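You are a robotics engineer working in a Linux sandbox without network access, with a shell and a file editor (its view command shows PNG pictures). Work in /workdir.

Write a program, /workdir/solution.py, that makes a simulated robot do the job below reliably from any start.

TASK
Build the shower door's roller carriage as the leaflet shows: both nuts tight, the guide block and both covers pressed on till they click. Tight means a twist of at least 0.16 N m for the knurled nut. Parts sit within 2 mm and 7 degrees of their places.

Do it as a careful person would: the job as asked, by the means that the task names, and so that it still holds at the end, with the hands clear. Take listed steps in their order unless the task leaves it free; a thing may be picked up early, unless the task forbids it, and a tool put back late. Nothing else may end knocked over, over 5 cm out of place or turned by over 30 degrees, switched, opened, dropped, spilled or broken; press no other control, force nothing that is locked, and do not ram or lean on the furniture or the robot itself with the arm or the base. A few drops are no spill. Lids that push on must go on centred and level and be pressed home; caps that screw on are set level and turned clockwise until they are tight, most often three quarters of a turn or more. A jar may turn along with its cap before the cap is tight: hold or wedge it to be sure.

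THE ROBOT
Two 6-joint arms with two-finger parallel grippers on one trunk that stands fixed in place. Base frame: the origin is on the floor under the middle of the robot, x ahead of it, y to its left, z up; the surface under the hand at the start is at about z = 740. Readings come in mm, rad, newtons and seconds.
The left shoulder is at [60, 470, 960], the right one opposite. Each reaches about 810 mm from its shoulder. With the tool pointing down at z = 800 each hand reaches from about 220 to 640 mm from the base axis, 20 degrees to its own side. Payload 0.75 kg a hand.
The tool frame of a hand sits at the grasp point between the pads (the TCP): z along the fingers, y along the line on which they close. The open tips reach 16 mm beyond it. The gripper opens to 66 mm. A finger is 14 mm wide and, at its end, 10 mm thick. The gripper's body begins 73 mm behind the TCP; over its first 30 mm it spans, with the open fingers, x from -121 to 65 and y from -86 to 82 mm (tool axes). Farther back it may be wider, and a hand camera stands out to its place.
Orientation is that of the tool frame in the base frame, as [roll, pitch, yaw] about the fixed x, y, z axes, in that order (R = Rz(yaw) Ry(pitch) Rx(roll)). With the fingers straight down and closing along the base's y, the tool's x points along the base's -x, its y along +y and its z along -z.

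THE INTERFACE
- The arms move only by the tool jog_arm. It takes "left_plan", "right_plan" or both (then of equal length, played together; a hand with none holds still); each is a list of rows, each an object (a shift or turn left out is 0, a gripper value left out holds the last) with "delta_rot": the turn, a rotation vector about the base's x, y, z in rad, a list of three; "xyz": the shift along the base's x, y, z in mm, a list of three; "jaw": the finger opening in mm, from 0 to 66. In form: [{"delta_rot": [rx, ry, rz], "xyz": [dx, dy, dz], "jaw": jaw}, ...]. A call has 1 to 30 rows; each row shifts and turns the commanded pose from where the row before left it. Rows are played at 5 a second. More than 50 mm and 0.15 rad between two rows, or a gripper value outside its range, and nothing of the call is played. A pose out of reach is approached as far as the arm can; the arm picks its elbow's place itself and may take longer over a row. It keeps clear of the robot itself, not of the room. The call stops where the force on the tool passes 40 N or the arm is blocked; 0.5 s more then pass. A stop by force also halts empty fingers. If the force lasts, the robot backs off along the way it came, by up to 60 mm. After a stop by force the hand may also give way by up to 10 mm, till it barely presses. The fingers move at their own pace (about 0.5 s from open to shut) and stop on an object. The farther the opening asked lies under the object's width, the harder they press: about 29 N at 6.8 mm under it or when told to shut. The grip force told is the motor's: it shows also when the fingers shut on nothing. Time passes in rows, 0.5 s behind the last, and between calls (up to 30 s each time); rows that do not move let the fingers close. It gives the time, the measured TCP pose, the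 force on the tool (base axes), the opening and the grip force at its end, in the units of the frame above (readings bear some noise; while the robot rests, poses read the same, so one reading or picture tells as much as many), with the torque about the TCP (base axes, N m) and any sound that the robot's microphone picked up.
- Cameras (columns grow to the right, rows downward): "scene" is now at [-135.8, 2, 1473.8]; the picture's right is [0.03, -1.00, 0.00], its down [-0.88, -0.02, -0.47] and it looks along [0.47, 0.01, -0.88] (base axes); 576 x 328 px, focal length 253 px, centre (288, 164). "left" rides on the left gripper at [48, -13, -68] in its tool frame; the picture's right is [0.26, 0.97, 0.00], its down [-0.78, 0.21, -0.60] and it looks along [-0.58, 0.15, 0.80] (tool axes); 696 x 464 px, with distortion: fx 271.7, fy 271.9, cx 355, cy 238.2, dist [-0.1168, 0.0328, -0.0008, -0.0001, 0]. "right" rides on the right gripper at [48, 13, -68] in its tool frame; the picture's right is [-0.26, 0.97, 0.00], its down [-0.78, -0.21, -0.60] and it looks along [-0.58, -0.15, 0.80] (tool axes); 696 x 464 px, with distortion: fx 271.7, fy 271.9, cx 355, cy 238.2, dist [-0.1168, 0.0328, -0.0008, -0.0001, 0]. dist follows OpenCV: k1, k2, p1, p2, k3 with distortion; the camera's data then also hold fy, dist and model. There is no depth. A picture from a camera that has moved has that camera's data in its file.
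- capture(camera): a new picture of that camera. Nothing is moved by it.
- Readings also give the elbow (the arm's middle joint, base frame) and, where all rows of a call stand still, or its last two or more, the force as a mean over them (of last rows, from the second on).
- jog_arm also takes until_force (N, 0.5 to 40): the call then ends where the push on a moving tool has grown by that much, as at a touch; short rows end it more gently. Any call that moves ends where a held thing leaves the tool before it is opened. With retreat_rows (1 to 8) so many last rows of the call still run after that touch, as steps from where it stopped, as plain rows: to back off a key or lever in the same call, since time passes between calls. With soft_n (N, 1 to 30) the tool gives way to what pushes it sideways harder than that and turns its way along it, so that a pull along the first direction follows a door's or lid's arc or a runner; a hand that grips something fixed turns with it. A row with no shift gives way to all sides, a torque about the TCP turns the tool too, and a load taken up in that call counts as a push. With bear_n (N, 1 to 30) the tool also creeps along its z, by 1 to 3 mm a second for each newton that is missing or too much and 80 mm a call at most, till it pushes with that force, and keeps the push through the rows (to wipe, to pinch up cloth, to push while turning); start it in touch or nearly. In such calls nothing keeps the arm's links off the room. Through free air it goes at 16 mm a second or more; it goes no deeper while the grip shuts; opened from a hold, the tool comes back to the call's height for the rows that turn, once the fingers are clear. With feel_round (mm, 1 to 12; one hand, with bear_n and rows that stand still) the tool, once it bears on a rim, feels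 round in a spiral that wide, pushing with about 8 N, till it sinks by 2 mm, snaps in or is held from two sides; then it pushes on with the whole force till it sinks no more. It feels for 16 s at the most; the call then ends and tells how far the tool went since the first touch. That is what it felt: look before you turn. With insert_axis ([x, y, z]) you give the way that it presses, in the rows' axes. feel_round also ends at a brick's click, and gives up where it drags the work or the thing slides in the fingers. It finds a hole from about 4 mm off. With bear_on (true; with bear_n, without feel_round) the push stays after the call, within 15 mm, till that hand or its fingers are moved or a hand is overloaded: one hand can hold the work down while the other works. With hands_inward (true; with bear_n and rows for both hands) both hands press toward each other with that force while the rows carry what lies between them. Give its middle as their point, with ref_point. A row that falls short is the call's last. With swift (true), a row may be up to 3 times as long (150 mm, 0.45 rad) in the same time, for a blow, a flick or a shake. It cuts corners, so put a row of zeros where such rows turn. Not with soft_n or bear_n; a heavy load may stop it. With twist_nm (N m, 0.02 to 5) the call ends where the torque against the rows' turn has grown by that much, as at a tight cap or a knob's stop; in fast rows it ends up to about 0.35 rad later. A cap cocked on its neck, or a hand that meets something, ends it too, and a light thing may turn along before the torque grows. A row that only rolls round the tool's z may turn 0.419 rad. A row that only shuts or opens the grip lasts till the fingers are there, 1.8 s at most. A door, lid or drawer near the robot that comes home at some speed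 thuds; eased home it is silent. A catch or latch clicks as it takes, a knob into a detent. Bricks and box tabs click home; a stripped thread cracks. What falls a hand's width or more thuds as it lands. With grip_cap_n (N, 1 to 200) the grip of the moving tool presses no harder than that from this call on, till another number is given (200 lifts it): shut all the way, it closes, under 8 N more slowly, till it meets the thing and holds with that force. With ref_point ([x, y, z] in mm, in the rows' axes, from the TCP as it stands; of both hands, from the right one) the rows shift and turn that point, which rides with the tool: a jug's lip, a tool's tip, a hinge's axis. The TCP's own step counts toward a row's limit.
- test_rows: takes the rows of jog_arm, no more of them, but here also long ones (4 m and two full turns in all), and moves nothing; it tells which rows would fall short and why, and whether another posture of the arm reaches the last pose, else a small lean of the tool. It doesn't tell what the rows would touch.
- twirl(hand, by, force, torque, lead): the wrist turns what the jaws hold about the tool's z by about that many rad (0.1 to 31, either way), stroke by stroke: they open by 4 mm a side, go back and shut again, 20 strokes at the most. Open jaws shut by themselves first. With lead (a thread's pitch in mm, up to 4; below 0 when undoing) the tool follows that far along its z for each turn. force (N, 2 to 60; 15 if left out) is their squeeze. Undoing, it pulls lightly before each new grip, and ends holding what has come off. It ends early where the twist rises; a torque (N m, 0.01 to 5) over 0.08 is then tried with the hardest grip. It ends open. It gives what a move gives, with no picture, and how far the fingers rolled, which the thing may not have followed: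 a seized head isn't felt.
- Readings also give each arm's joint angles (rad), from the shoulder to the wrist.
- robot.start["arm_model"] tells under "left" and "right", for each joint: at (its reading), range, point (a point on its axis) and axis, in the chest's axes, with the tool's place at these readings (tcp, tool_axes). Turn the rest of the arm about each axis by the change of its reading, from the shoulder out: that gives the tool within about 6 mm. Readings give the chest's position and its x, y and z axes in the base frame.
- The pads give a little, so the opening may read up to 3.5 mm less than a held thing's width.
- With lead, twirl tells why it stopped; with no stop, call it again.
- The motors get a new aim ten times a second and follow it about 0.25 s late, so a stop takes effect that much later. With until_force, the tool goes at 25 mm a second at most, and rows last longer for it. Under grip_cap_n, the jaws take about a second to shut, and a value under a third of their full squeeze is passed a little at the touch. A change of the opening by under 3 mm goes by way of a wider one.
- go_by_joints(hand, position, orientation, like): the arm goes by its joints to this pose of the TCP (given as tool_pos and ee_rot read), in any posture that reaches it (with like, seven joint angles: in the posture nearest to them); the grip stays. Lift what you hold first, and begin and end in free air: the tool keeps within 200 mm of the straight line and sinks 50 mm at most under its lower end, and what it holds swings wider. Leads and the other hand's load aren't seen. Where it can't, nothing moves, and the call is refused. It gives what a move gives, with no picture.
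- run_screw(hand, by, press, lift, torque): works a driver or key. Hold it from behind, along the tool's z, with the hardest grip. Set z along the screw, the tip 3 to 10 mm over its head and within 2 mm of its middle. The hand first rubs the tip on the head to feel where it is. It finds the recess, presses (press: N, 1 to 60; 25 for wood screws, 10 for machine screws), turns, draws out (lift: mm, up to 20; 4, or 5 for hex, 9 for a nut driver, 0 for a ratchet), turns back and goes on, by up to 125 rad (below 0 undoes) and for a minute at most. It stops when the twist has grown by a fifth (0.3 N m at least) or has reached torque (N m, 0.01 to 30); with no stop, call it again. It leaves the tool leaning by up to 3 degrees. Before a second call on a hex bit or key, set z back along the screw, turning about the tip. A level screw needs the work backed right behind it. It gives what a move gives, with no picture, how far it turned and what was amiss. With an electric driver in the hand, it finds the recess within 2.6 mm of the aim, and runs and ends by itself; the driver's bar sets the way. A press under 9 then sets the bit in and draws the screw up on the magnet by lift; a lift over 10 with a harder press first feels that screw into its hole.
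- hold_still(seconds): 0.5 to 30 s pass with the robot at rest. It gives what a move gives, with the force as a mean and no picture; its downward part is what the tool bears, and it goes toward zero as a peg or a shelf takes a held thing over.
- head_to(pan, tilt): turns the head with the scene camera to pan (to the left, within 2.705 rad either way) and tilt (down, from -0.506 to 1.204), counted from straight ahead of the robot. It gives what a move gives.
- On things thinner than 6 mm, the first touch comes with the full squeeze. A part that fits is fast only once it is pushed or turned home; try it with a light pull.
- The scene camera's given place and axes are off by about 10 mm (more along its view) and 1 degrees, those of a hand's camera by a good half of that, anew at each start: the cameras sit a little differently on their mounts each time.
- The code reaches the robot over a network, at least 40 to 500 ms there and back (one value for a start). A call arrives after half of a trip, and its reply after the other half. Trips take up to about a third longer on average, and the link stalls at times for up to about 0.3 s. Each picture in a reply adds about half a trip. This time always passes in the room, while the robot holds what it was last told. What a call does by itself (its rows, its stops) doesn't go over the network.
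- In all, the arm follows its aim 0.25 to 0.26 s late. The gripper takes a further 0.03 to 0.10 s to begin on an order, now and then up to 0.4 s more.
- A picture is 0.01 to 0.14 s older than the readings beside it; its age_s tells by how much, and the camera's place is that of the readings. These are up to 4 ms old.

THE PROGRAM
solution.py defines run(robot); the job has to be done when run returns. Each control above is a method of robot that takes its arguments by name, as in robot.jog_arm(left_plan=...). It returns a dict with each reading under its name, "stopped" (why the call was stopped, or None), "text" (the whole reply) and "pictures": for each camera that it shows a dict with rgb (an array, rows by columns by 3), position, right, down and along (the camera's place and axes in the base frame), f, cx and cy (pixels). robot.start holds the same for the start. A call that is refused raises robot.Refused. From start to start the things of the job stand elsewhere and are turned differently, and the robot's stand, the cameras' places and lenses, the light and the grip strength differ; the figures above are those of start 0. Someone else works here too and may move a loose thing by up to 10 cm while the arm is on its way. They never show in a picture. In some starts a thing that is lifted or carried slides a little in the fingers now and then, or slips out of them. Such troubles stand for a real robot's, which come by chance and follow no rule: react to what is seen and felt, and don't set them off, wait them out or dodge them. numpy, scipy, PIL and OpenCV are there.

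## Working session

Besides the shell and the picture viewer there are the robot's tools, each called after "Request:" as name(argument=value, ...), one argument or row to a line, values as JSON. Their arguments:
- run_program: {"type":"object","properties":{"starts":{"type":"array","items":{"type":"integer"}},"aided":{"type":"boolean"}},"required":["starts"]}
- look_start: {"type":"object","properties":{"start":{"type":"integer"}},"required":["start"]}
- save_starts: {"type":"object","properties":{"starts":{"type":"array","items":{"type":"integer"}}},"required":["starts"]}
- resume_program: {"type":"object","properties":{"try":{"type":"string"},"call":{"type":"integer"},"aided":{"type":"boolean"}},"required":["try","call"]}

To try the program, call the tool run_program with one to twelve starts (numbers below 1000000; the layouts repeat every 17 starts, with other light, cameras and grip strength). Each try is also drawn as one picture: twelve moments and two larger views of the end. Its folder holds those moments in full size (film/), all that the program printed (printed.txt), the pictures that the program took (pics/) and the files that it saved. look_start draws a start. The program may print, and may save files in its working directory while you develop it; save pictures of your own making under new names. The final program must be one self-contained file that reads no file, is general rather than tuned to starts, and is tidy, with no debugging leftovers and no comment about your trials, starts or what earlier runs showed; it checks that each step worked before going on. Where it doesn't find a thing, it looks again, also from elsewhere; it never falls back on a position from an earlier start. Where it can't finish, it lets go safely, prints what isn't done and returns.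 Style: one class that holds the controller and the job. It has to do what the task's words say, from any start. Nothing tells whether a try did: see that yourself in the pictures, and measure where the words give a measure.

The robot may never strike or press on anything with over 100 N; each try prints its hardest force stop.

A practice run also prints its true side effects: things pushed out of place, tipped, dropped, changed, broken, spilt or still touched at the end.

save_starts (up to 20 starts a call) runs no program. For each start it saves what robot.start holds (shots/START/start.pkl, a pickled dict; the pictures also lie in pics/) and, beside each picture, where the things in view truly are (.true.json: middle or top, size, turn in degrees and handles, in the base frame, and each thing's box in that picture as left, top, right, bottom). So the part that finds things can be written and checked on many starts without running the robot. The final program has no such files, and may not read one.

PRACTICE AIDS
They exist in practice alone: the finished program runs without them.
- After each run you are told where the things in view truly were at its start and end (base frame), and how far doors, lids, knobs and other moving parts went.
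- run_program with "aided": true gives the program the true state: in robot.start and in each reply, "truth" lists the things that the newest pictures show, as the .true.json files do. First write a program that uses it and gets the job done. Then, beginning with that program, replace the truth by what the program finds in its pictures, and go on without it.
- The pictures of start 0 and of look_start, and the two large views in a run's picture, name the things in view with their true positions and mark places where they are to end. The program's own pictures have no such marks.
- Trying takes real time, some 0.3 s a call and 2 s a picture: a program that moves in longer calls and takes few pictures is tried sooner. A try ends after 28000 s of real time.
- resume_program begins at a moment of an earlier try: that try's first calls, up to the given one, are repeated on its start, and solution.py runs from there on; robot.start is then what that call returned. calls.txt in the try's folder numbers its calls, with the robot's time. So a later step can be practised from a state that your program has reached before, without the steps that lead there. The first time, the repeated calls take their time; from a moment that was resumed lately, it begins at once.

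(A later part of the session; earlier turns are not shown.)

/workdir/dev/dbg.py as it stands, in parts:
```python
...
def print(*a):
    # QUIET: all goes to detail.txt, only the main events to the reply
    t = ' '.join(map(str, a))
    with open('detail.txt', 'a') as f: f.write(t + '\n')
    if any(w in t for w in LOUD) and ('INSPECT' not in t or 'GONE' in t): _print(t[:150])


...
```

View /workdir/dev/ends37.png

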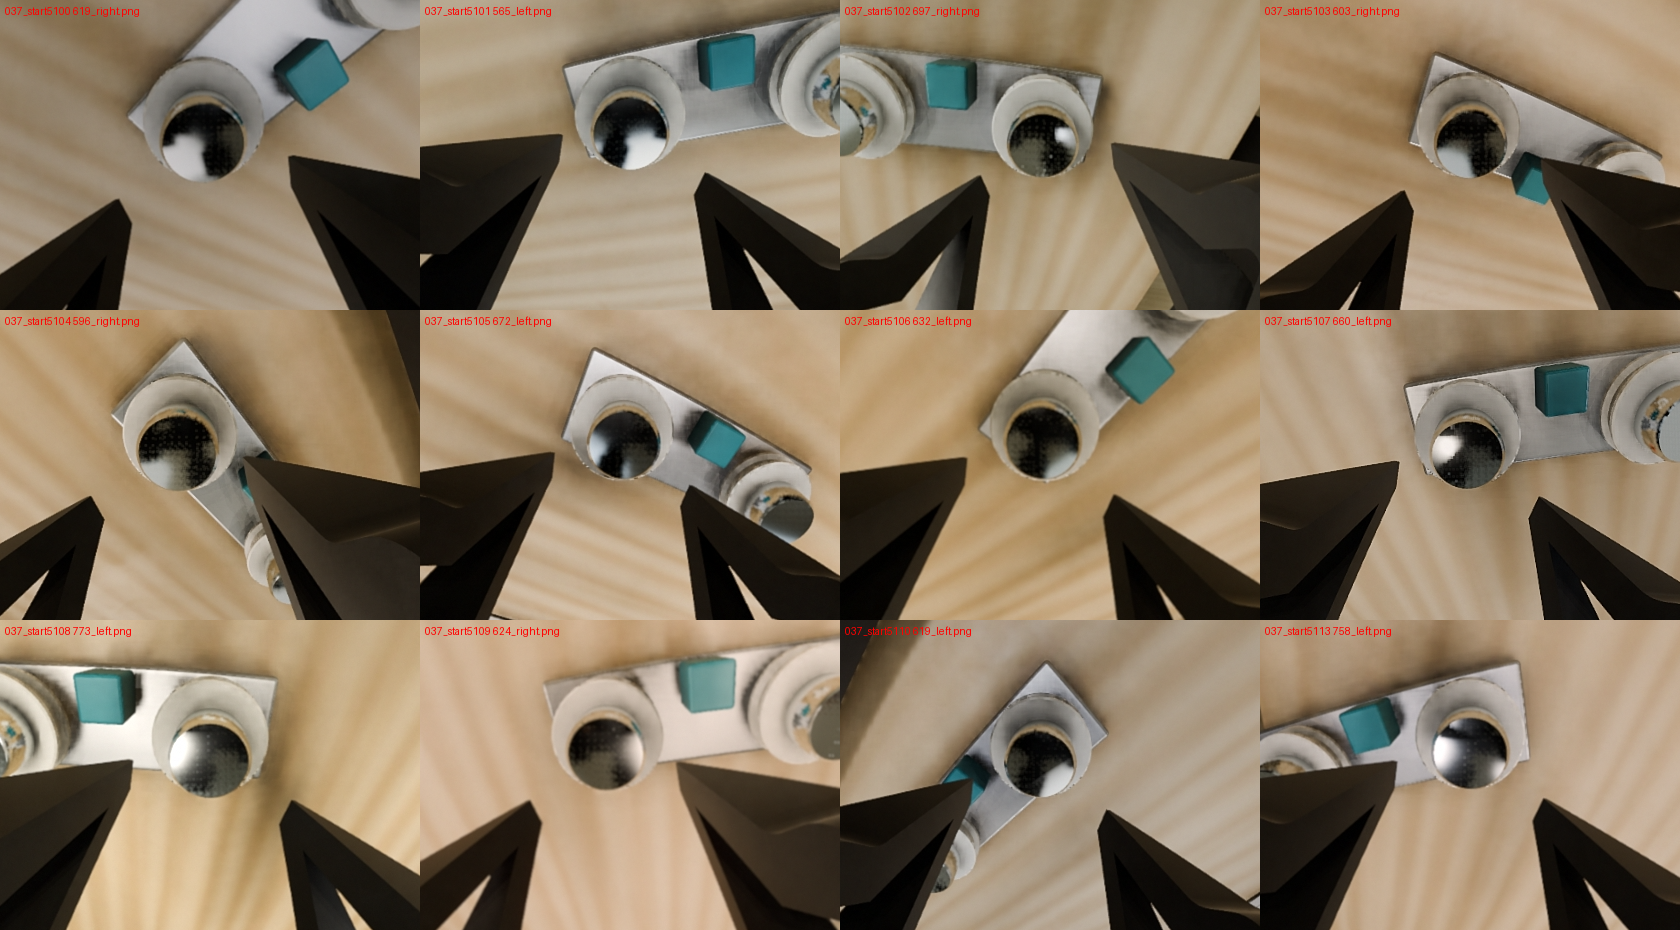

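```bash
cd /workdir; sed -n 1,420p solution.py
```

```text
"""Builds the shower door's roller carriage with two soft arms and their hand cameras.

Lengths are in mm and angles in rad. A pose is a 4 x 4 matrix. The arms are calibrated
against the plate and the parts, and every grasp and fit is measured anew from close by.
"""
from functools import lru_cache, reduce
from itertools import islice, product
from types import SimpleNamespace

import cv2
import numpy as np
from scipy.spatial.transform import Rotation

TABLE = 740.0
WORK_AREA = ((140.0, 720.0), (-520.0, 520.0))
# How far to either side any point of a hand may go, and how far those points lie from the tool's axis.
SIDE_LIMIT, HAND_SWING = 600.0, 125.0
# Where a hand looks at its half of the table: x, y and lean.
SURVEY = ((290.0, 320.0, -0.2), (385.0, 320.0, 0.0), (505.0, 320.0, 0.22),
          (505.0, 110.0, 0.22), (385.0, 100.0, 0.0), (290.0, 100.0, -0.2))
CRUISE = 830.0
LEANS = (0.0, 0.12, 0.24, 0.36, 0.48, 0.6, 0.72, 0.84, -0.24, -0.36, -0.48, -0.6, -0.66)
HANDS = ("left", "right")
UP = np.array([0.0, 0.0, 1.0])

# The arms, and the front, underside and top of the slab they stand on.
SLAB_FRONT, SLAB_LOW, SLAB_TOP = 180.0, 770.0, 834.0
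SHOULDER = {"left": np.array([60.0, 470.0, 960.0]), "right": np.array([60.0, -470.0, 960.0])}
UPPER_ARM = np.array([60.0, 0.0, 300.0])
FOREARM = 300.0
WRIST_TO_TCP = 199.8
REACH = 597.0
CAMERA_AT = np.array([47.5, 12.5, -68.0])
CAMERA_TURN = np.radians([14.85, 36.65])
STIFFNESS = np.array([75.0, 100.0, 150.0, 10.0, 12.0, 3.0])
# How far a joint's command leads the joint against friction, and on average against weight.
FRICTION = np.array([0.003, 0.020, 0.007, 0.003, 0.004, 0.004])
SAG = np.array([-0.001, -0.022, -0.005, 0.0, 0.001, -0.001])
JOINT_STEP = np.array([0.0006, 0.0012, 0.0015, 0.002, 0.002, 0.005])

# How far off the arm's model may be: joint zeros, the arm's stand, the camera's shift and turn.
MODEL_DOUBT = np.array([0.02, 0.02, 0.025, 0.05, 0.05, 0.05] + [3.0] * 3 + [0.4] * 3 + [0.004] * 3)

# A finger in the tool frame, with y counted from its pad.
OPEN = 66.0
TIP = 16.0
PAD_MIDDLE = 3.0
FINGER_EDGES = np.array([[14.17, 14.19, -12.0], [8.98, 0.3, 16.44], [-0.97, -0.07, 15.56],
                         [-23.33, 6.17, -45.0]])
FINGER_HULLS = (
    np.array([[9.7, -0.6, 17.0], [-1.6, -0.6, 16.3], [15.3, 14.8, -11.5], [18.0, 21.0, -25.0],
              [-28.0, 6.0, -55.0], [-36.0, 9.0, -72.0], [20.0, 25.0, -60.0], [24.0, 3.0, -40.0]]),
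    np.array([[17.0, 18.0, -21.0], [20.0, 30.0, -26.0], [22.0, 36.0, -34.0], [20.0, 42.0, -52.0],
              [-12.0, 52.0, -72.0], [-30.0, 9.0, -72.0], [22.0, 5.0, -32.0], [15.0, 5.0, -60.0]]))

FINGER_END = np.array([(x, y, z) for x in (-5.0, 10.0) for y, z in ((0.0, 16.0), (8.0, 16.0), (13.0, -5.0))])
BODY = np.array([(x, y, z) for x, wide, z in ((-121.0, 25.0, -89.0), (-90.0, 25.0, -89.0), (-60.0, 30.0, -80.0),
                                              (-28.0, 86.0, -73.0), (28.0, 86.0, -73.0), (48.0, 30.0, -60.0),
                                              (66.0, 30.0, -70.0))
                 for y in np.linspace(-wide, wide, 7)])

# The parts: radius and height; how many flat sides they have; how high above their foot the
# fingertips end; the foot's height where it meets its post and where it is home; how far it
# may be turned to and fro there; two rings (radii) on the top whose colours tell it from the
# others; and the circles (radius, height) and walls (radius, from, to) that show as edges.
PARTS = {
    "plate": SimpleNamespace(radius=29.0, height=10.0, sides=2, tips=2.5),
    "block": SimpleNamespace(
        radius=11.0, height=26.0, sides=4, tips=12.0, mouth=22.0, seat=10.0, wiggle=0.05,
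        band=(1.0, 8.0), core=(0.0, 3.0), circles=[], walls=[]),
    "ring": SimpleNamespace(
        radius=9.6, height=10.0, sides=0, tips=2.2, mouth=56.0, seat=10.0, wiggle=0.25,
        band=(6.7, 8.6), core=(0.0, 4.0),
        circles=[(9.9, 10.0), (5.85, 10.0), (9.8, 0.0)], walls=[(9.9, 0.0, 10.0)]),
    "bearing": SimpleNamespace(
        radius=14.5, height=14.0, sides=0, tips=3.5, mouth=56.0, seat=20.0, wiggle=0.25,
        band=(10.2, 11.2), core=(6.8, 8.0),
        circles=[(14.3, 14.0), (12.5, 14.0), (9.15, 14.0), (5.67, 14.0)], walls=[(14.5, 0.0, 14.0)]),
    "wheel": SimpleNamespace(
        radius=27.8, height=18.0, sides=0, tips=1.8, mouth=34.0, seat=18.0, wiggle=0.25,
        band=(14.0, 25.0), core=(0.0, 10.0), circles=[(27.8, 18.0), (12.0, 18.0)], walls=[]),
    "nut": SimpleNamespace(
        radius=13.5, height=14.0, sides=0, tips=4.5, mouth=56.0, seat=34.0, wiggle=0.25,
        band=(6.0, 12.0), core=(0.0, 2.5), circles=[(13.5, 14.0), (4.2, 14.0)], walls=[(13.5, 4.0, 14.0)]),
    "cover": SimpleNamespace(
        radius=17.5, height=21.0, sides=0, tips=9.0, mouth=48.0, seat=38.5, wiggle=0.0,
        band=(2.0, 14.0), core=(0.0, 3.0), circles=[(16.2, 20.0)], walls=[(17.5, 0.0, 19.0)]),
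}
# What more shows of a round part that has toppled: its drums (radius, from, to) and circles.
UNDERSIDES = {
    "ring": ([(9.8, 0.0, 10.0)], [(5.85, 0.0)]),
    "bearing": ([(14.3, 0.0, 14.0)], [(14.3, 0.0), (12.5, 0.0), (9.15, 0.0), (5.67, 0.0)]),
    "wheel": ([(27.8, 0.0, 3.8), (23.5, 3.8, 14.2), (27.8, 14.2, 18.0)],
              [(27.8, 14.2), (27.8, 3.8), (27.8, 0.2), (15.4, 0.0)]),
    "nut": ([(8.9, 0.0, 4.0), (13.5, 4.0, 14.0)], [(13.5, 4.0), (8.9, 4.0), (8.9, 0.0), (4.6, 0.0)]),
    "cover": ([(17.5, 0.0, 19.0)], [(17.5, 0.0), (15.3, 0.4)]),
}
STEPS = ("block", "ring", "bearing", "wheel", "nut", "cover")
REVERSIBLE = ("ring", "bearing")
SNAPPING = ("block", "cover")
# What the sightings of a loose part must add up to for it to count as found, and what a close
# study from three sides counts.
FOUND, STUDIED = 0.35, 100.0

# The nut: where its thread takes, the pitch, the fingertips' height and the wrist's angles in a
# stroke, and the twist (N m, with the joint's friction) of a nut that runs, is tight, or very tight.
THREAD_TOP, PITCH = 42.0, 1.25
STROKE_TIPS, STROKE = 41.5, (-2.75, 2.2)
TWIST_RUNNING, TWIST_TIGHT, TWIST_FIRM = 0.14, 0.22, 0.33

# The plate, in a frame under its middle with x along its length.
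PLATE_HALF = (85.0, 29.0)
PLATE_TOP = 10.0
AXLES = ((-52.0, 0.0), (52.0, 0.0))
SHANK_TOP, AXLE_TOP = 34.0, 56.0
PEG, PEG_TOP = (0.0, -16.9), 22.0
POSTS = np.array([(*place, 0.0) for place in AXLES + (PEG,)])

# The leaflet: half its width, its height, and how far it leans back.
LEAFLET_HALF, LEAFLET_TOP, LEAFLET_LEAN = 210.0, 265.0, 0.47


# ---------------------------------------------------------------- poses and kinematics

def extent(kind):
    """The radius of the circle round a part."""
    return PARTS[kind].radius * (np.sqrt(2) if PARTS[kind].sides else 1.0)


def places_for(kind):
    return (PEG,) if kind == "block" else AXLES


def pose_of(position=(0.0, 0.0, 0.0), rotation=None):
    pose = np.eye(4)
    pose[:3, 3] = position
    if rotation is not None:
        pose[:3, :3] = rotation
    return pose


def turn(vector):
    return Rotation.from_rotvec(vector).as_matrix()


def rot_y(angle):
    c, s = np.cos(angle), np.sin(angle)
    return np.array([[c, 0.0, s], [0.0, 1.0, 0.0], [-s, 0.0, c]])


def rot_z(angle):
    c, s = np.cos(angle), np.sin(angle)
    return np.array([[c, -s, 0.0], [s, c, 0.0], [0.0, 0.0, 1.0]])


def wrap(angle, period=2 * np.pi):
    return (angle + period / 2) % period - period / 2


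def heading(vector):
    return np.arctan2(vector[1], vector[0])


def distance(pose, other):
    """How far two poses lie apart on the table."""
    return np.linalg.norm(pose[:2, 3] - other[:2, 3])


def raised(pose, height):
    return nudged(pose, height * UP)


def level(pose, height=TABLE):
    """The pose set upright at this height."""
    return pose_of((*pose[:2, 3], height), rot_z(heading(pose[:, 0])))


def apply(pose, points):
    return np.asarray(points, float) @ pose[:3, :3].T + pose[:3, 3]


def nudged(pose, step):
    """The pose shifted by step[:3] and turned about its own origin by step[3:], if given."""
    rotation = pose[:3, :3] if len(step) == 3 else turn(step[3:]) @ pose[:3, :3]
    return pose_of(pose[:3, 3] + step[:3], rotation)


def drawn_back(tool, height):
    """The tool's pose drawn back along its fingers until it is this much higher."""
    return nudged(tool, tool[:3, 2] * height / tool[2, 2])


def difference(pose, origin):
    """The step that nudges origin to pose."""
    rotation = Rotation.from_matrix(pose[:3, :3] @ origin[:3, :3].T)
    return np.r_[pose[:3, 3] - origin[:3, 3], rotation.as_rotvec()]


def pointing_down(yaw, lean=0.0):
    """Tool axes with the camera facing along yaw and the fingers leaning the same way."""
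    return rot_z(yaw) @ rot_y(np.pi - lean)


def forward(hand, q):
    upper = rot_z(q[0]) @ rot_y(q[1])
    fore = upper @ rot_y(q[2])
    tool = fore @ rot_z(q[3]) @ rot_y(q[4]) @ rot_z(q[5])
    reach = upper @ UPPER_ARM + FOREARM * fore[:, 2] + WRIST_TO_TCP * tool[:, 2]
    return pose_of(SHOULDER[hand] + reach, tool)


def wrist_of(hand, pose):
    return pose[:3, 3] - WRIST_TO_TCP * pose[:3, 2] - SHOULDER[hand]


def inverse(hand, pose):
    wrist = wrist_of(hand, pose)
    upper, kink = np.linalg.norm(UPPER_ARM), np.arctan2(UPPER_ARM[0], UPPER_ARM[2])
    cosine = (wrist @ wrist - upper ** 2 - FOREARM ** 2) / (2 * upper * FOREARM)
    bend = np.arccos(np.clip(cosine, -1.0, 1.0))
    lift = (np.arctan2(np.hypot(*wrist[:2]), wrist[2])
            - np.arctan2(FOREARM * np.sin(bend), upper + FOREARM * np.cos(bend)))
    rest = (rot_z(heading(wrist)) @ rot_y(lift + bend)).T @ pose[:3, :3]
    return np.array([heading(wrist), lift - kink, bend + kink, heading(rest[:, 2]),
                     np.arccos(rest[2, 2]), np.arctan2(rest[2, 1], -rest[2, 0])])


def jacobian(hand, q):
    here = forward(hand, q)
    return np.column_stack([difference(forward(hand, q + step), here) / 1e-5
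                            for step in 1e-5 * np.eye(6)])


def drawn_mount(hand):
    """Where the hand's camera is meant to sit in the tool frame."""
    side = -1 if hand == "left" else 1
    axes = rot_z(np.pi / 2 + side * CAMERA_TURN[0]) @ turn((-CAMERA_TURN[1], 0.0, 0.0))
    return pose_of(CAMERA_AT * (1, side, 1), axes)


def gap_for(kind):
    """How far the fingers open to go round a part."""
    return min(OPEN, 2 * PARTS[kind].radius + 16.0)


def grasp_pose(kind, pose, yaw, lean):
    """The tool's pose when it holds a part that stands at this pose."""
    axes = pointing_down(yaw, lean)
    tips = PARTS[kind].tips + 5.0 * abs(np.sin(lean))
    return pose_of(pose[:3, 3] + tips * UP - axes @ (PAD_MIDDLE, 0.0, TIP), axes)


def between_pads(pose):
    """A part's pose in the tool frame once the pads have centred it and squared it up."""
    up = pose[:3, 2] * (1, 0, 1) / np.hypot(pose[0, 2], pose[2, 2])
    axes = np.column_stack([np.cross((0.0, 1.0, 0.0), up), (0.0, 1.0, 0.0), up])
    return pose_of(pose[:3, 3] * (1, 0, 1), axes)


def off_slab(points):
    """The least gap between these points and the slab."""
    return np.max([points[:, 0] - SLAB_FRONT, SLAB_LOW - points[:, 2], points[:, 2] - SLAB_TOP], axis=0).min()


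def posture_at(kind, degrees):
    """The name of a part's posture when it is tilted by this much."""
    return {0: "", 90: "lying ", 180: "upturned "}.get(degrees, f"{degrees}-degree ") + kind


def postures(kind):
    """The ways in which a part can rest on the table, each a quarter turn from the one before."""
    return tuple(posture_at(kind, degrees) for degrees in (0, 90, 180)[:2 if kind in REVERSIBLE else 3])


def leanings(kind):
    """The ways in which a part can lean on something."""
    return tuple(posture_at(kind, degrees) for degrees in range(0, 180, 5) if degrees % 90)


def upright_kind(posture):
    return posture.split()[-1]


def toppled(kind, degrees):
    """A toppled part, described like an upright one; lie is the part's own pose in that frame."""
    part, tilt, leaning = PARTS[kind], np.radians(degrees), degrees % 90 > 0
    height = part.height * abs(np.cos(tilt)) + 2 * part.radius * np.sin(tilt)
    lie = raised(pose_of(rotation=rot_y(tilt)), height / 2) @ pose_of(-part.height / 2 * UP)
    return SimpleNamespace(radius=part.radius + leaning, height=height, sides=2 if degrees < 180 else part.sides,
                           tips=max(5.0 if leaning else 2.2, height / 2 - 9.0), lie=lie)


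PARTS.update({posture_at(kind, degrees): toppled(kind, degrees) for kind in STEPS for degrees in range(5, 181, 5)})


def best(options):
    """The option with the highest score, or None."""
    return max(filter(None, options), key=lambda option: option.score, default=None)


# ---------------------------------------------------------------- pictures

def project(view, points):
    local = (np.asarray(points) - view.pose[:3, 3]) @ view.pose[:3, :3]
    depth = np.maximum(local[..., 2], 1.0)
    x, y = local[..., 0] / depth, local[..., 1] / depth
    k1, k2, p1, p2, k3 = view.dist
    r = x * x + y * y
    gain = 1 + r * (k1 + r * (k2 + r * k3))
    bent = np.stack([x * gain + 2 * p1 * x * y + p2 * (r + 2 * x * x),
                     y * gain + p1 * (r + 2 * y * y) + 2 * p2 * x * y], -1)
    return np.clip(bent * view.focal + view.centre, -5000.0, 5000.0)


def sample(image, pixels):
    grid = np.asarray(pixels, np.float32)
    rows = grid.reshape(-1, grid.shape[-2], 2)
    values = cv2.remap(image, rows[..., 0], rows[..., 1], cv2.INTER_LINEAR)
    return values.reshape(grid.shape[:-1] + image.shape[2:])


def shows(view, points):
    """Which points lie in the picture and not behind the fingers or what they hold."""
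    return sample(view.free, project(view, points)) > 0.99


def mask_out(view, corners):
    """Marks the convex body with these corners as hiding what lies behind it."""
    share = np.linspace(0.0, 1.0, 5)[:, None, None, None]
    points = (corners[:, None] * share + corners[None] * (1 - share)).reshape(-1, 3)
    cv2.fillConvexPoly(view.free, cv2.convexHull(np.round(project(view, points)).astype(np.int32)), 0.0)


def mask_cylinder(view, foot, radius, height):
    mask_out(view, apply(foot, np.vstack([circle((0, 0), radius, z, 12)[:, :3] for z in (-1.0, height)])))


def without(view, obstacles, margin):
    """The view with these things on the table (x, y, radius, top height) masked."""
    rest = SimpleNamespace(**{**vars(view), "free": view.free.copy()})
    for x, y, radius, top in obstacles:
        mask_cylinder(rest, pose_of((x, y, TABLE)), radius + margin, top + margin)
    return rest


def finger_points(points, opening, side):
    return (points + (0.0, opening / 2, 0.0)) * (1, side, 1)


@lru_cache
def hand_points(opening):
    """Points all over the fingers and the hand's body, in the tool frame."""
    share = np.linspace(0.0, 0.5, 4)[:, None, None, None]
    finger = np.vstack([(hull[:, None] * share + hull[None] * (1 - share)).reshape(-1, 3)
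                        for hull in FINGER_HULLS + (FINGER_END,)])
    finger = np.unique(finger.round(), axis=0)
    return np.vstack([finger_points(finger, opening, -1), finger_points(finger, opening, 1), BODY])


def line(start, end, count, margin=0.12):
    """Points on a straight edge, each row a position and a tangent."""
    start, run = np.array(start, float), np.subtract(end, start)
    share = np.linspace(margin, 1 - margin, count)[:, None]
    return np.hstack([start + share * run, np.tile(run / np.linalg.norm(run), (count, 1))])


def circle(middle, radius, height, count=None):
    angle = np.linspace(0, 2 * np.pi, count or int(12 + 1.5 * radius), endpoint=False)
    c, s = np.cos(angle), np.sin(angle)
    return np.column_stack([middle[0] + radius * c, middle[1] + radius * s, height + 0 * c,
                            -s, c, 0 * c])


def wall(middle, radius, low, high, eye):
    """The two outlines of an upright cylinder as seen from eye."""
    to_eye = eye[:2] - middle
    spread = np.arccos(min(1.0, radius / np.linalg.norm(to_eye)))
    feet = [middle + radius * rot_z(heading(to_eye) + side * spread)[:2, 0] for side in (-1, 1)]
    count = int(2 + (high - low) / 4)
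    return np.vstack([line((*foot, low), (*foot, high), count) for foot in feet])


def rectangle(middle, half_x, half_y, height, spacing):
    corners = np.array([(-1, -1), (1, -1), (1, 1), (-1, 1), (-1, -1)]) * (half_x, half_y) + middle
    lengths = np.linalg.norm(np.diff(corners, axis=0), axis=1)
    return np.vstack([line((*a, height), (*b, height), int(2 + length / spacing), min(0.25, 2.5 / length))
                      for a, b, length in zip(corners, corners[1:], lengths)])


def square_walls(middle, half, low, high, eye):
    """The two outlines of an upright square post as seen from eye, and its near foot."""
    corners = np.array([(-1, -1), (1, -1), (1, 1), (-1, 1)]) * half + middle
    bearing = wrap(heading((corners - eye[:2]).T) - heading(middle - eye[:2]))
    edges = [line((*corners[i], low), (*corners[i], high), int(2 + (high - low) / 4))
             for i in (bearing.argmin(), bearing.argmax())]
    edges += [line((*a, low), (*b, low), int(2 + half / 2)) for a, b in zip(corners, np.roll(corners, 1, 0))
              if (eye[:2] - (a + b) / 2) @ (a + b - 2 * middle) > 0]
    return np.vstack(edges)


def unhidden(edges, solids, eye):
    """Drops the edge points that upright cylinders (middle, radius, from, to) hide from eye."""
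    ray = eye - edges[:, :3]
    keep = np.ones(len(edges), bool)
    for middle, radius, low, high in solids:
        first, last = np.sort((np.array([[low + 0.3], [high - 0.3]]) - edges[:, 2]) / (ray[:, 2] + 1e-9), axis=0)
        first = np.maximum(first, 0.0)
        off = edges[:, :2] - middle
        nearest = -(off * ray[:, :2]).sum(1) / ((ray[:, :2] ** 2).sum(1) + 1e-9)
        nearest = np.minimum(np.maximum(nearest, first), last)
        keep &= (last < first) | (np.linalg.norm(off + nearest[:, None] * ray[:, :2], axis=1) > radius - 0.3)
    return edges[keep]


def part_shape(kind, eye, middle=(0.0, 0.0), foot=0.0):
    """The edges and the solids of a part."""
    part, middle = PARTS[kind], np.array(middle)
    top = foot + part.height
    if kind == "block":
        edges = [rectangle(middle, part.radius - 0.3, part.radius - 0.3, top - 0.3, 3.0),
```

```bash
cd /workdir; sed -n 1590,2005p solution.py
```

```text
        self.follow(arm, [tool_at(0.5)], pace=6.0)
        self.spot_part(self.look(arm), part, 3.2)
        if self.shut_on(arm, part, tool_at(0.0)):
            return True
        self.let_go(arm, part.kind)
        self.note_miss(grasp)
        return False

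    def note_miss(self, grasp):
        """Has the part looked for again, and marks this way of getting at it as a poor one."""
        part = grasp.part
        part.evidence, self.last_seen = 0.0, part.pose
        self.missed.append(SimpleNamespace(kind=part.kind, pose=part.pose, yaw=grasp.yaw, lean=grasp.lean))

    def let_go(self, arm, kind, rise=40.0):
        """Stops pushing, opens the fingers and lifts them clear."""
        if arm.held and not self.holds(arm):
            self.notify(f"the {kind} is not in the {arm.hand} hand")
        arm.held = None
        self.play(arm, [arm.q + arm.sag], rest=1)
        self.set_jaw(arm, gap_for(kind))
        if rise:
            self.follow(arm, [self.within_reach(arm, drawn_back(self.tool(arm), rise))], pace=12.0)

    def carrying(self, arm, pose, yaw):
        """The tool's pose, turned to about this yaw, that puts the held part at this pose."""
        grip, sides = np.linalg.inv(arm.held.pose), PARTS[arm.held.kind].sides
        spin = yaw + np.pi / 2 - heading((pose @ grip)[:, 1])
        if sides:
            spin -= wrap(spin, 2 * np.pi / sides)
        return pose @ pose_of(rotation=rot_z(spin)) @ grip

    def carry(self, arm, pose, yaw):
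        """Carries the held part to this pose, just high enough to clear what lies between.

        Tells whether the hand still holds it.
        """
        way = np.linspace(self.tip(arm), pose[:3, 3], 40)
        height = AXLE_TOP + 4.0 if self.off_plate(way).min() < 50.0 else PARTS["block"].height
        ends = self.tool(arm), self.carrying(arm, pose, yaw)
        hang = max(ends[0][2, 3] - way[0, 2], ends[1][2, 3] - pose[2, 3])
        height = max(height + hang, AXLE_TOP + 4.0 - min((BODY @ end[2, :3]).min() for end in ends))
        self.travel(arm, ends[1], TABLE + height + 12.0)
        return self.holds(arm)

    def pick(self, grasp):
        """Takes a loose part and lifts it; tells whether the hand holds it."""
        if not self.take(grasp):
            return False
        arm = grasp.arm
        self.forget(grasp.part.pose)
        self.follow(arm, [self.within_reach(arm, drawn_back(self.tool(arm), 30.0))], pace=12.0)
        return self.holds(arm)

    def put_down(self, put):
        """Sets the held part down on the table, unless the spot turns out to be taken.

        A part that was found leaning tips when it is let go, and has to be looked at again.
        """
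        arm, part = put.arm, put.part
        if not self.carry(arm, raised(part.pose, 40.0), put.yaw):
            return
        self.note_parts(self.look(arm))
        if self.room(part.pose[None, :3, 3], part)[0] < 8.0:
            return
        self.follow(arm, [self.carrying(arm, raised(part.pose, 6.0), put.yaw)], pace=12.0)
        self.follow(arm, [self.carrying(arm, raised(part.pose, -2.5), put.yaw)], pace=4.0, free=False)
        if self.holds(arm):
            part.pose, part.evidence = level(self.tool(arm) @ arm.held.pose), 1.0
            self.let_go(arm, part.kind)
            if part.kind in leanings(upright_kind(part.kind)):
                self.note_loss(part.kind, part.pose)
            else:
                self.loose.append(part)

    def turn_over(self, plan):
        """Takes the held part as having the posture that it gets when the hand leans the other way."""
        held, old, new = plan.put.arm.held, PARTS[plan.grasp.part.kind], PARTS[plan.put.part.kind]
        axes = pointing_down(np.pi * (plan.grasp.lean > 0.0), plan.put.lean).T
        middle = pose_of(apply(held.pose, old.height / 2 * UP), axes)
        drop = (new.height * np.cos(plan.lack) + old.height * np.sin(plan.lack)) / 2
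        held.kind, held.pose = plan.put.part.kind, middle @ pose_of(-drop * UP)

    def empty_hand(self, arm, lean=0.0):
        """Sets down what the hand still holds, or notes where it lost it."""
        for _ in range(3):
            if self.holds(arm):
                part = SimpleNamespace(kind=arm.held.kind, place=None, pose=level(pose_of(self.tip(arm))))
                put = self.plan_put_down(arm, part, lean, self.arms)
                if put:
                    self.put_down(put)
        if arm.held:
            self.note_loss(arm.held.kind, level(pose_of(self.tip(arm))))
            self.let_go(arm, arm.held.kind)

    def note_loss(self, kind, spot):
        self.notify(f"a {upright_kind(kind)} has to be looked for")
        self.last_seen = spot
        self.dropped.add(upright_kind(kind))

    # ------------------------------------------------------------ moving the plate

    def overreach(self, plate):
        """By how much the worst post on a plate at this pose is too far from both arms, or too near the robot."""
        posts = apply(plate, POSTS)[:, :2]
        out = [np.linalg.norm(posts - SHOULDER[hand][:2], axis=1) for hand in HANDS]
        return max(np.min(out, axis=0).max() - (REACH - 9.0), self.front - posts[:, 0].min())

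    def plan_slide(self):
        """The easiest move of the plate that brings it within reach, with the parts in its way; or None."""
        parts, slides = self.found(), []
        middles = np.array([part.pose[:3, 3] for part in parts]).reshape(-1, 3)
        radii = np.array([extent(part.kind) for part in parts])
        steps, shares = np.arange(-100.0, 101.0, 5.0), (0.33, 0.67, 1.0)
        for move in grid(steps, steps, [0.0], [0.0], [0.0], np.arange(-3, 4) * 0.08).reshape(-1, 6):
            if self.overreach(nudged(self.plate.pose, move)) < -12.0:
                way = [nudged(self.plate.pose, share * move) for share in shares]
                room = np.min([self.off_plate(middles, pose) - 18.0 * share for pose, share in zip(way, shares)], 0)
                blocking = [part for part, tight in zip(parts, room < radii) if tight]
                effort = np.linalg.norm(move * (1, 1, 0, 0, 0, 120)) + 100.0 * len(blocking)
                slides.append(SimpleNamespace(way=way, blocking=blocking, score=-effort))
        return best(slides)

    def plate_grasp(self):
        """The best way in which a hand gets at the plate, or None."""
        grasps = []
        for x, arm, lean in product((-72.0, -26.0, 0.0, 26.0, 72.0), self.arms, LEANS[:6]):
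            part = SimpleNamespace(kind="plate", place=(x, 0.0), pose=self.on_plate((x, 0.0), 0.0))
            grasps.append(self.best_grasp(arm, part, lean))
            if grasps[-1]:
                grasps[-1].score -= 8.0 * lean + 0.03 * abs(x)
        return best(grasps)

    def bring_plate_near(self):
        """Slides the plate a little if the arms cannot work at one of its posts; clears its way first."""
        for _ in range(6):
            slide = self.overreach(self.plate.pose) > 0.0 and self.plan_slide()
            grasp = slide and self.plate_grasp()
            if not grasp:
                break
            self.plate_way = slide.way
            if slide.blocking:
                plan = best(self.plan_relay(part, self.arms) for part in slide.blocking)
                if plan:
                    self.carry_out(plan)
                continue
            move = slide.way[-1] @ np.linalg.inv(self.plate.pose)
            if self.take(grasp):
                self.drag(grasp.arm, move)
            if self.spot_plate(self.view_of(grasp.arm, self.plate.pose, 0.0, 0.0, 200.0)) is None:
                self.recover_plate(grasp.arm)
        self.plate_way = []

    def drag(self, arm, move):
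        """Moves the gripped plate over the table by this much and lets it go."""
        start = self.tool(arm)
        step = difference(raised(move @ start, 1.0), start)
        count = int(np.linalg.norm(step[:3]) / 8.0) + 1
        for share in np.minimum(np.arange(1, count + 4) / count, 1.0):
            miss = self.joints(arm, nudged(start, share * step)) - arm.q
            command = self.commanded(arm)
            if self.play(arm, [command + miss * part for part in (0.33, 0.67, 1.0)], rest=2):
                break
        moved = self.tool(arm) @ np.linalg.inv(start)
        self.plate.pose = level(moved @ self.plate.pose)
        self.let_go(arm, "plate", AXLE_TOP + 14.0)

    # ------------------------------------------------------------ fitting

    def lookout(self, kind, place, yaw):
        """Where a held part leaves its place on the plate in the camera's view."""
        ahead = rot_z(yaw)[:, 0] * (14.0 + 0.9 * PARTS[kind].radius)
        return nudged(self.on_plate(place, AXLE_TOP + 22.0), ahead)

    def find_place(self, arm, place, yaw):
        """Looks past the held part at the plate; gives the pose of the place under it, or None."""
        if not self.carry(arm, self.lookout(arm.held.kind, place, yaw), yaw):
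            return None
        known = self.plate.pose
        seen = self.spot_plate(self.look(arm, measure=True))
        if seen is None:
            self.recover_plate(arm)
            return None
        target = seen @ pose_of((*place, 0.0))
        return level(target, target[2, 3]) if distance(known, seen) < 15.0 else None

    def wiggle(self, arm):
        angle = PARTS[arm.held.kind].wiggle
        if angle:
            self.roll(arm, [angle, -angle, 0.0], 0.14)

    def enter(self, arm, mouth, pecks):
        """Pecks at the top of a post until the held part slips onto it; tells whether it did.

        Each miss makes the spots around it less likely, and the next peck goes to the likeliest.
        """
        self.look(arm, measure=True)
        steps = np.arange(-5.0, 5.01, 0.25)
        spots = grid(steps, steps, [0.0])[:, :, 0]
        odds = (1 + ((spots @ self.tool(arm)[:3, :2] / (1.2, 0.9)) ** 2).sum(-1) / 4) ** -3.0
        for _ in range(pecks):
            aim = mouth + spots[np.unravel_index(cv2.GaussianBlur(odds, (0, 0), 3.0).argmax(), odds.shape)]
            for _ in range(3):
                off = self.tip(arm) - aim
                if off[2] > 2.0 and np.hypot(*off[:2]) < 0.9:
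                    break
                self.ease(arm, [np.r_[self.tip(arm)[:2], aim[2] + 3.5], aim + 4.0 * UP])
            self.ease(arm, [aim + 3.0 * UP, aim + UP, aim - 0.5 * UP], force=4.0)
            off = self.tip(arm) - mouth
            if off[2] > -4.0 and self.holds(arm):
                self.wiggle(arm)
            if self.tip(arm)[2] < mouth[2] - 4.0 or self.clicked or not self.holds(arm):
                return self.holds(arm)
            away = np.linalg.norm(spots[..., :2] - off[:2], axis=-1)
            odds *= 1.0 - 0.85 / (1.0 + np.exp((away - 1.2) / 0.3))
        return False

    def lower(self, arm, target, yaw, foot):
        """Slides the held part down its post to about this height; tells whether it got there."""
        stalls = 0
        while self.holds(arm) and stalls < 5:
            height = self.tip(arm)[2] - target[2, 3]
            if height < foot + 4.0:
                return True
            self.press(arm, self.carrying(arm, raised(target, max(height - 9.0, foot)), yaw), 2.0 + stalls)
            if self.tip(arm)[2] - target[2, 3] > height - 2.0 and self.holds(arm):
                stalls += 1
                self.wiggle(arm)
        return False

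    def push_home(self, arm, target, yaw):
        """Pushes the held part onto its seat, harder and harder if it has to click."""
        kind = arm.held.kind
        seated = self.carrying(arm, raised(target, PARTS[kind].seat), yaw)
        for force in (4.0, 6.0, 8.0, 10.0, 13.0) if kind in SNAPPING else (2.0, 4.0):
            self.press(arm, seated, force)
            height = self.tip(arm)[2] - target[2, 3]
            if self.clicked if kind in SNAPPING else height < PARTS[kind].seat + 1.0:
                return True
            if not self.holds(arm):
                return False
            self.wiggle(arm)
        return self.clicked if kind in SNAPPING else height < PARTS[kind].seat + 3.0

    def turn_nut(self, arm, nut, angle, pace):
        """Turns the held nut on, and keeps track of its height."""
        start = arm.q[5]
        self.roll(arm, [angle], pace)
        nut.foot = max(nut.foot - (arm.q[5] - start) * PITCH / (2 * np.pi), PARTS["nut"].seat)

    def tighten(self, arm, nut):
        """Turns the nut on in small steps; tells whether it resists as a tight one does.

        The twist rises and falls as the pads slip over the knurls, so its peaks count.
        """
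        twists = []
        while len(twists) < 7 and sum(twist > TWIST_FIRM for twist in twists) < 2:
            self.turn_nut(arm, nut, 0.1, 0.05)
            twists.append(arm.twist)
        nut.twist = max(twists)
        return nut.twist > TWIST_FIRM or sum(twist > TWIST_TIGHT for twist in twists) >= 2

    def stroke(self, arm, nut):
        """Turns the held nut as far as the wrist goes or until it resists; tells whether it came tight.

        Near its seat the twist is read at short intervals.
        """
        while arm.q[5] < STROKE[1] - 0.1 and self.holds(arm):
            free_run = (nut.foot - PARTS["nut"].seat - 1.2) * 2 * np.pi / PITCH
            angle = min(STROKE[1] - arm.q[5], 2.6, max(free_run, 0.35))
            self.turn_nut(arm, nut, angle, 0.3 if angle > 0.5 else 0.12)
            if arm.twist > TWIST_RUNNING:
                return self.tighten(arm, nut)
        return False

    def grip_anew(self, arm, nut):
        """Lets the nut go, rolls the hand back and grips it upright and on the wrist's axis."""
        drift = self.tip(arm) - self.on_plate(nut.place, 0.0)[:3, 3]
        self.plate.pose = level(nudged(self.plate.pose, drift))
        self.let_go(arm, "nut", rise=0.0)
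        self.roll(arm, np.linspace(0.0, STROKE[0] - self.commanded(arm)[5], 4)[1:], 0.4)
        seen = self.spot_plate(self.look(arm), nut.place)
        post = (self.plate.pose if seen is None else seen) @ pose_of((*nut.place, 0.0))
        nut.pose = level(post, post[2, 3] + nut.foot)
        axes = pointing_down(heading(self.tool(arm)[:, 1]) - np.pi / 2)
        tool = pose_of(post[:3, 3] + (STROKE_TIPS + TIP) * UP, axes)
        if np.linalg.norm(self.tool(arm)[:2, 2]) > 0.022:
            self.follow(arm, [tool], pace=2.0)
        return self.shut_on(arm, nut, tool)

    def screw(self, arm, nut):
        """Runs the held nut down its thread; tells whether two grips in a row found it tight.

        The hand presses down meanwhile, so that the plate does not turn along.
        """
        tight = False
        for _ in range(24):
            if not self.grip_anew(arm, nut):
                return False
            self.press(arm, self.tool(arm), 1.5 if nut.foot > PARTS["nut"].seat + 2.0 else 2.5)
            if tight and self.tighten(arm, nut):
                return True
            tight = not tight and self.stroke(arm, nut)
        return False

    def finish(self, arm, part, target, yaw):
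        """Brings a held part that is on its post home, lets it go and checks it."""
        kind = part.kind
        if kind == "nut":
            self.lower(arm, target, yaw, part.foot)
            home = self.holds(arm) and self.screw(arm, part)
        else:
            self.lower(arm, target, yaw, PARTS[kind].seat + 2.0 * (kind in SNAPPING))
            home = self.holds(arm) and self.push_home(arm, target, yaw)
        self.let_go(arm, kind, TABLE + AXLE_TOP + 50.0 - self.tool(arm)[2, 3])
        part.home = self.clicked if kind in SNAPPING else home
        self.inspect(arm, part)

    def inspect(self, arm, part):
        """Looks, if need be from several sides, whether a part is on its post and low enough."""
        post, seat, feet = pose_of((*part.place, 0.0)), PARTS[part.kind].seat, []
        for yaw in (None, 0.0, 1.2, -1.2):
            view = self.look(arm) if yaw is None else self.view_of(arm, self.plate.pose @ post, yaw, 0.0, 170.0)
            plate = self.spot_plate(view, part.place if part.kind == "nut" else None)
            if plate is None and yaw is not None:
                self.recover_plate(arm)
            foot = None if plate is None else height_on_post(view, part.kind, plate @ post)
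            feet += [] if foot is None else [foot]
            if feet and (feet[-1] < seat + 4.0 or len(feet) == 2):
                break
        if not feet:
            self.fitted = [other for other in self.fitted if other is not part]
            self.note_loss(part.kind, self.plate.pose @ post)
        elif min(feet) > seat + 4.0:
            part.foot, part.home = min(feet), False
        elif part.home:
            part.foot = seat

    def rework(self, part):
        """Grips a part that is on its post but not home, and brings it home."""
        self.notify(f"a {part.kind} is not home yet")
        part.pose = self.on_plate(part.place, part.foot)
        grasp = best(self.best_grasp(arm, part) for arm in self.arms)
        if grasp is None:
            raise RuntimeError(f"no hand gets at a {part.kind} that is not home")
        if self.take(grasp):
            self.clicked = False
            self.finish(grasp.arm, part, level(part.pose), grasp.yaw)
        else:
            self.inspect(grasp.arm, part)

    def install(self, put):
        """Fits the held part at its place on the plate; one that slips out above its post may have fallen onto it."""
        arm, kind, place = put.arm, put.part.kind, put.part.place
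        for _ in range(3):
            target = self.find_place(arm, place, put.yaw)
            if target is None:
                return
            self.clicked = False
            heights = AXLE_TOP + 12.0, PARTS[kind].mouth + 6.0
            self.follow(arm, [self.carrying(arm, raised(target, height), put.yaw) for height in heights], pace=10.0)
            entered = self.holds(arm) and self.enter(arm, target[:3, 3] + PARTS[kind].mouth * UP, 12)
            if entered or not self.holds(arm):
                foot = THREAD_TOP if kind == "nut" else PARTS[kind].seat
                self.fitted.append(SimpleNamespace(kind=kind, place=place, foot=foot, home=False))
                self.finish(arm, self.fitted[-1], target, put.yaw)
                return

    # ------------------------------------------------------------ the job

    def carry_out(self, plan):
        """Picks a part and brings it to its place on the plate or to a spot on the table."""
        if self.pick(plan.grasp):
            if plan.put.part.kind != plan.grasp.part.kind:
                self.turn_over(plan)
            (self.install if plan.put.part.place else self.put_down)(plan.put)
        self.empty_hand(plan.put.arm, plan.put.lean)

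    def advance(self, kind):
        """Makes one move towards having the parts of this kind fitted."""
        self.bring_plate_near()
        for part in self.fitted:
            if not part.home:
                self.rework(part)
                return
        self.search_parts(kind, len(self.open_places(kind)))
        toppled_parts = self.found(postures(kind)[1:] + leanings(kind))
        self.carry_out(self.plan_righting(toppled_parts[0]) if toppled_parts else self.plan_step(kind))

    def build(self):
        self.survey()
        for kind in STEPS:
            self.search_parts(kind, len(places_for(kind)))
        for kind in STEPS:
            for _ in range(24):
                if self.open_places(kind):
                    self.advance(kind)
            if self.open_places(kind):
                raise RuntimeError(f"a {kind} could not be fitted")

    def run(self):
        try:
            self.build()
        except (RuntimeError, self.robot.Refused) as trouble:
            left = [f"{len(self.open_places(kind))} x {kind}" for kind in STEPS if self.open_places(kind)]
            print(f"Stopped: {trouble}. Not fitted: {', '.join(left)}.")
        else:
            twists = " and ".join(f"{part.twist:.2f}" for part in self.fitted if part.kind == "nut")
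            print(f"The carriage is built. The block and covers clicked; the nuts took {twists} N m.")
        for arm in self.arms:
            self.empty_hand(arm)
            self.park(arm)


def run(robot):
    CarriageBuilder(robot).run()
```

```bash
cd /workdir; python3 - <<'E'
import numpy as np
D={5101:((343,72,-91),[(344,124),(343,20)],[(344,20),(345,124)],(327,72,180)),
5102:((383,-71,3),[(435,-67),(331,-73)],[(331,-73),(435,-67)],(384,-87,94)),
5103:((291,34,87),[(293,86),(288,-19)],[(293,86),(287,-18)],(307,33,86)),
5104:((278,56,-89),[(278,108),(280,4)],[(278,108),(280,4)],(262,56,91)),
5105:((433,106,-88),[(432,157),(437,53)],[(432,158),(436,54)],(417,105,-88)),
5107:((440,126,173),[(388,133),(491,120)],[(388,132),(491,119)],(442,142,-97)),
5108:((449,125,-177),[(397,121),(501,127)],[(501,126),(397,121)],(448,141,-177)),
5109:((359,-27,1),[(307,-28),(411,-25)],[(307,-27),(411,-25)],(359,-43,-89)),
5110:((272,33,-92),[(270,-18),(275,85)],[(275,85),(271,-19)],(256,34,-91)),
5113:((374,25,-156),[(421,45),(327,4)],[(326,4),(422,45)],(367,40,-66)),
5100:((357,-123,160),[(405,-142),(308,-106)],[(406,-142),(308,-107)],(363,-108,-21)),
5106:((314,165,100),[(305,216),(322,114)],[(304,216),(322,114)],(330,168,-80))}
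L={'w':[],'c':[],'b':[]}
for s,(p,w,c,b) in D.items():
    a=np.radians(p[2]);R=np.array([[np.cos(a),np.sin(a)],[-np.sin(a),np.cos(a)]]);f=lambda x:R@(np.array(x[:2])-p[:2])
    g=lambda x:f(x)-(np.sign(f(x)[0])*52,0)
    L['w']+=map(g,w);L['c']+=map(g,c);L['b'].append(f(b))
    print(s,'wheels',[np.round(g(x),1).tolist() for x in w],'covers',[np.round(g(x),1).tolist() for x in c],'block',f(b).round(1),(b[2]-p[2]+45)%90-45)
for k,v in L.items(): v=np.array(v);print(k,v.mean(0).round(2),v.std(0).round(2),'max off mean',np.linalg.norm(v-v.mean(0),axis=1).max().round(2))
E
grep -n -i -E "open\(|load\(|pickle|json|truth|debug|trial|start [0-9]|layout|sleep|TODO" solution.py; grep -c "^class " solution.py; grep -n "#" solution.py | sed -n 18,80p
```

```text
5101 wheels [[-0.0, 0.1], [-0.0, 0.9]] covers [[-0.0, 1.9], [-0.0, 1.1]] block [  0.3 -16. ] 1
5102 wheels [[0.1, 1.3], [-0.0, 0.7]] covers [[-0.0, 0.7], [0.1, 1.3]] block [  0.2 -16. ] 1
5103 wheels [[0.0, 0.7], [-1.1, 0.2]] covers [[0.0, 0.7], [-0.1, 1.3]] block [ -0.2 -16. ] -1
5104 wheels [[0.0, 0.9], [0.0, 1.1]] covers [[0.0, 0.9], [0.0, 1.1]] block [ -0.3 -16. ] 0
5105 wheels [[1.0, 0.8], [1.1, 2.1]] covers [[-0.0, 0.8], [0.1, 1.2]] block [  0.4 -16. ] 0
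5107 wheels [[0.5, -0.6], [0.6, -0.3]] covers [[0.3, 0.4], [0.5, 0.7]] block [ -0.  -16.1] 0
5108 wheels [[0.1, 1.3], [-0.0, 0.7]] covers [[0.0, 1.7], [0.1, 1.3]] block [  0.2 -16. ] 0
5109 wheels [[-0.0, -0.1], [0.0, 1.1]] covers [[0.0, 0.9], [0.0, 1.1]] block [ -0.3 -16. ] 0
5110 wheels [[-1.0, -0.2], [-0.1, 1.2]] covers [[-0.1, 1.2], [0.0, 0.8]] block [ -0.4 -16. ] 1
5113 wheels [[0.9, 0.8], [-0.5, 0.1]] covers [[0.4, -0.3], [0.0, 1.3]] block [  0.3 -16.6] 0
5100 wheels [[0.4, 1.4], [-0.1, 0.8]] covers [[-0.5, 1.1], [-0.5, 1.7]] block [ -0.5 -16.1] -1
5106 wheels [[-0.2, 0.0], [0.4, 1.0]] covers [[-0.0, 1.0], [0.4, 1.0]] block [  0.2 -16.3] 0
w [0.09 0.67] [0.51 0.63] max off mean 1.79
c [0.03 1.03] [0.23 0.44] max off mean 1.42
b [ -0.02 -16.1 ] [0.3  0.16] max off mean 0.54
884:    def load(self, arm, force):
977:            commands += [commands[-1] + self.load(arm, share * force) for share in (0.0, 0.33, 0.67, 1.0)]
992:        lead = np.clip(self.load(arm, 1.0) * STIFFNESS / 0.1, -1.0, 1.0) * FRICTION
993:        start, end = self.commanded(arm), self.joints(arm, tool) + arm.sag + lead + self.load(arm, force)
1233:            if self.in_the_open(spot, -12.0):
1235:                if fit.match > 0.42 and self.in_the_open(fit.pose, 0.0):
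1403:    def in_the_open(self, spot, margin):
1
123:# ---------------------------------------------------------------- poses and kinematics
301:# ---------------------------------------------------------------- pictures
811:# ---------------------------------------------------------------- the controller and the job
838:    # ------------------------------------------------------------ the arms' model
888:    # ------------------------------------------------------------ moving
1031:    # ------------------------------------------------------------ seeing
1279:    # ------------------------------------------------------------ calibration and survey
1387:    # ------------------------------------------------------------ planning
1555:    # ------------------------------------------------------------ picking up and putting down
1690:    # ------------------------------------------------------------ moving the plate
1757:    # ------------------------------------------------------------ fitting
1958:    # ------------------------------------------------------------ the job
```

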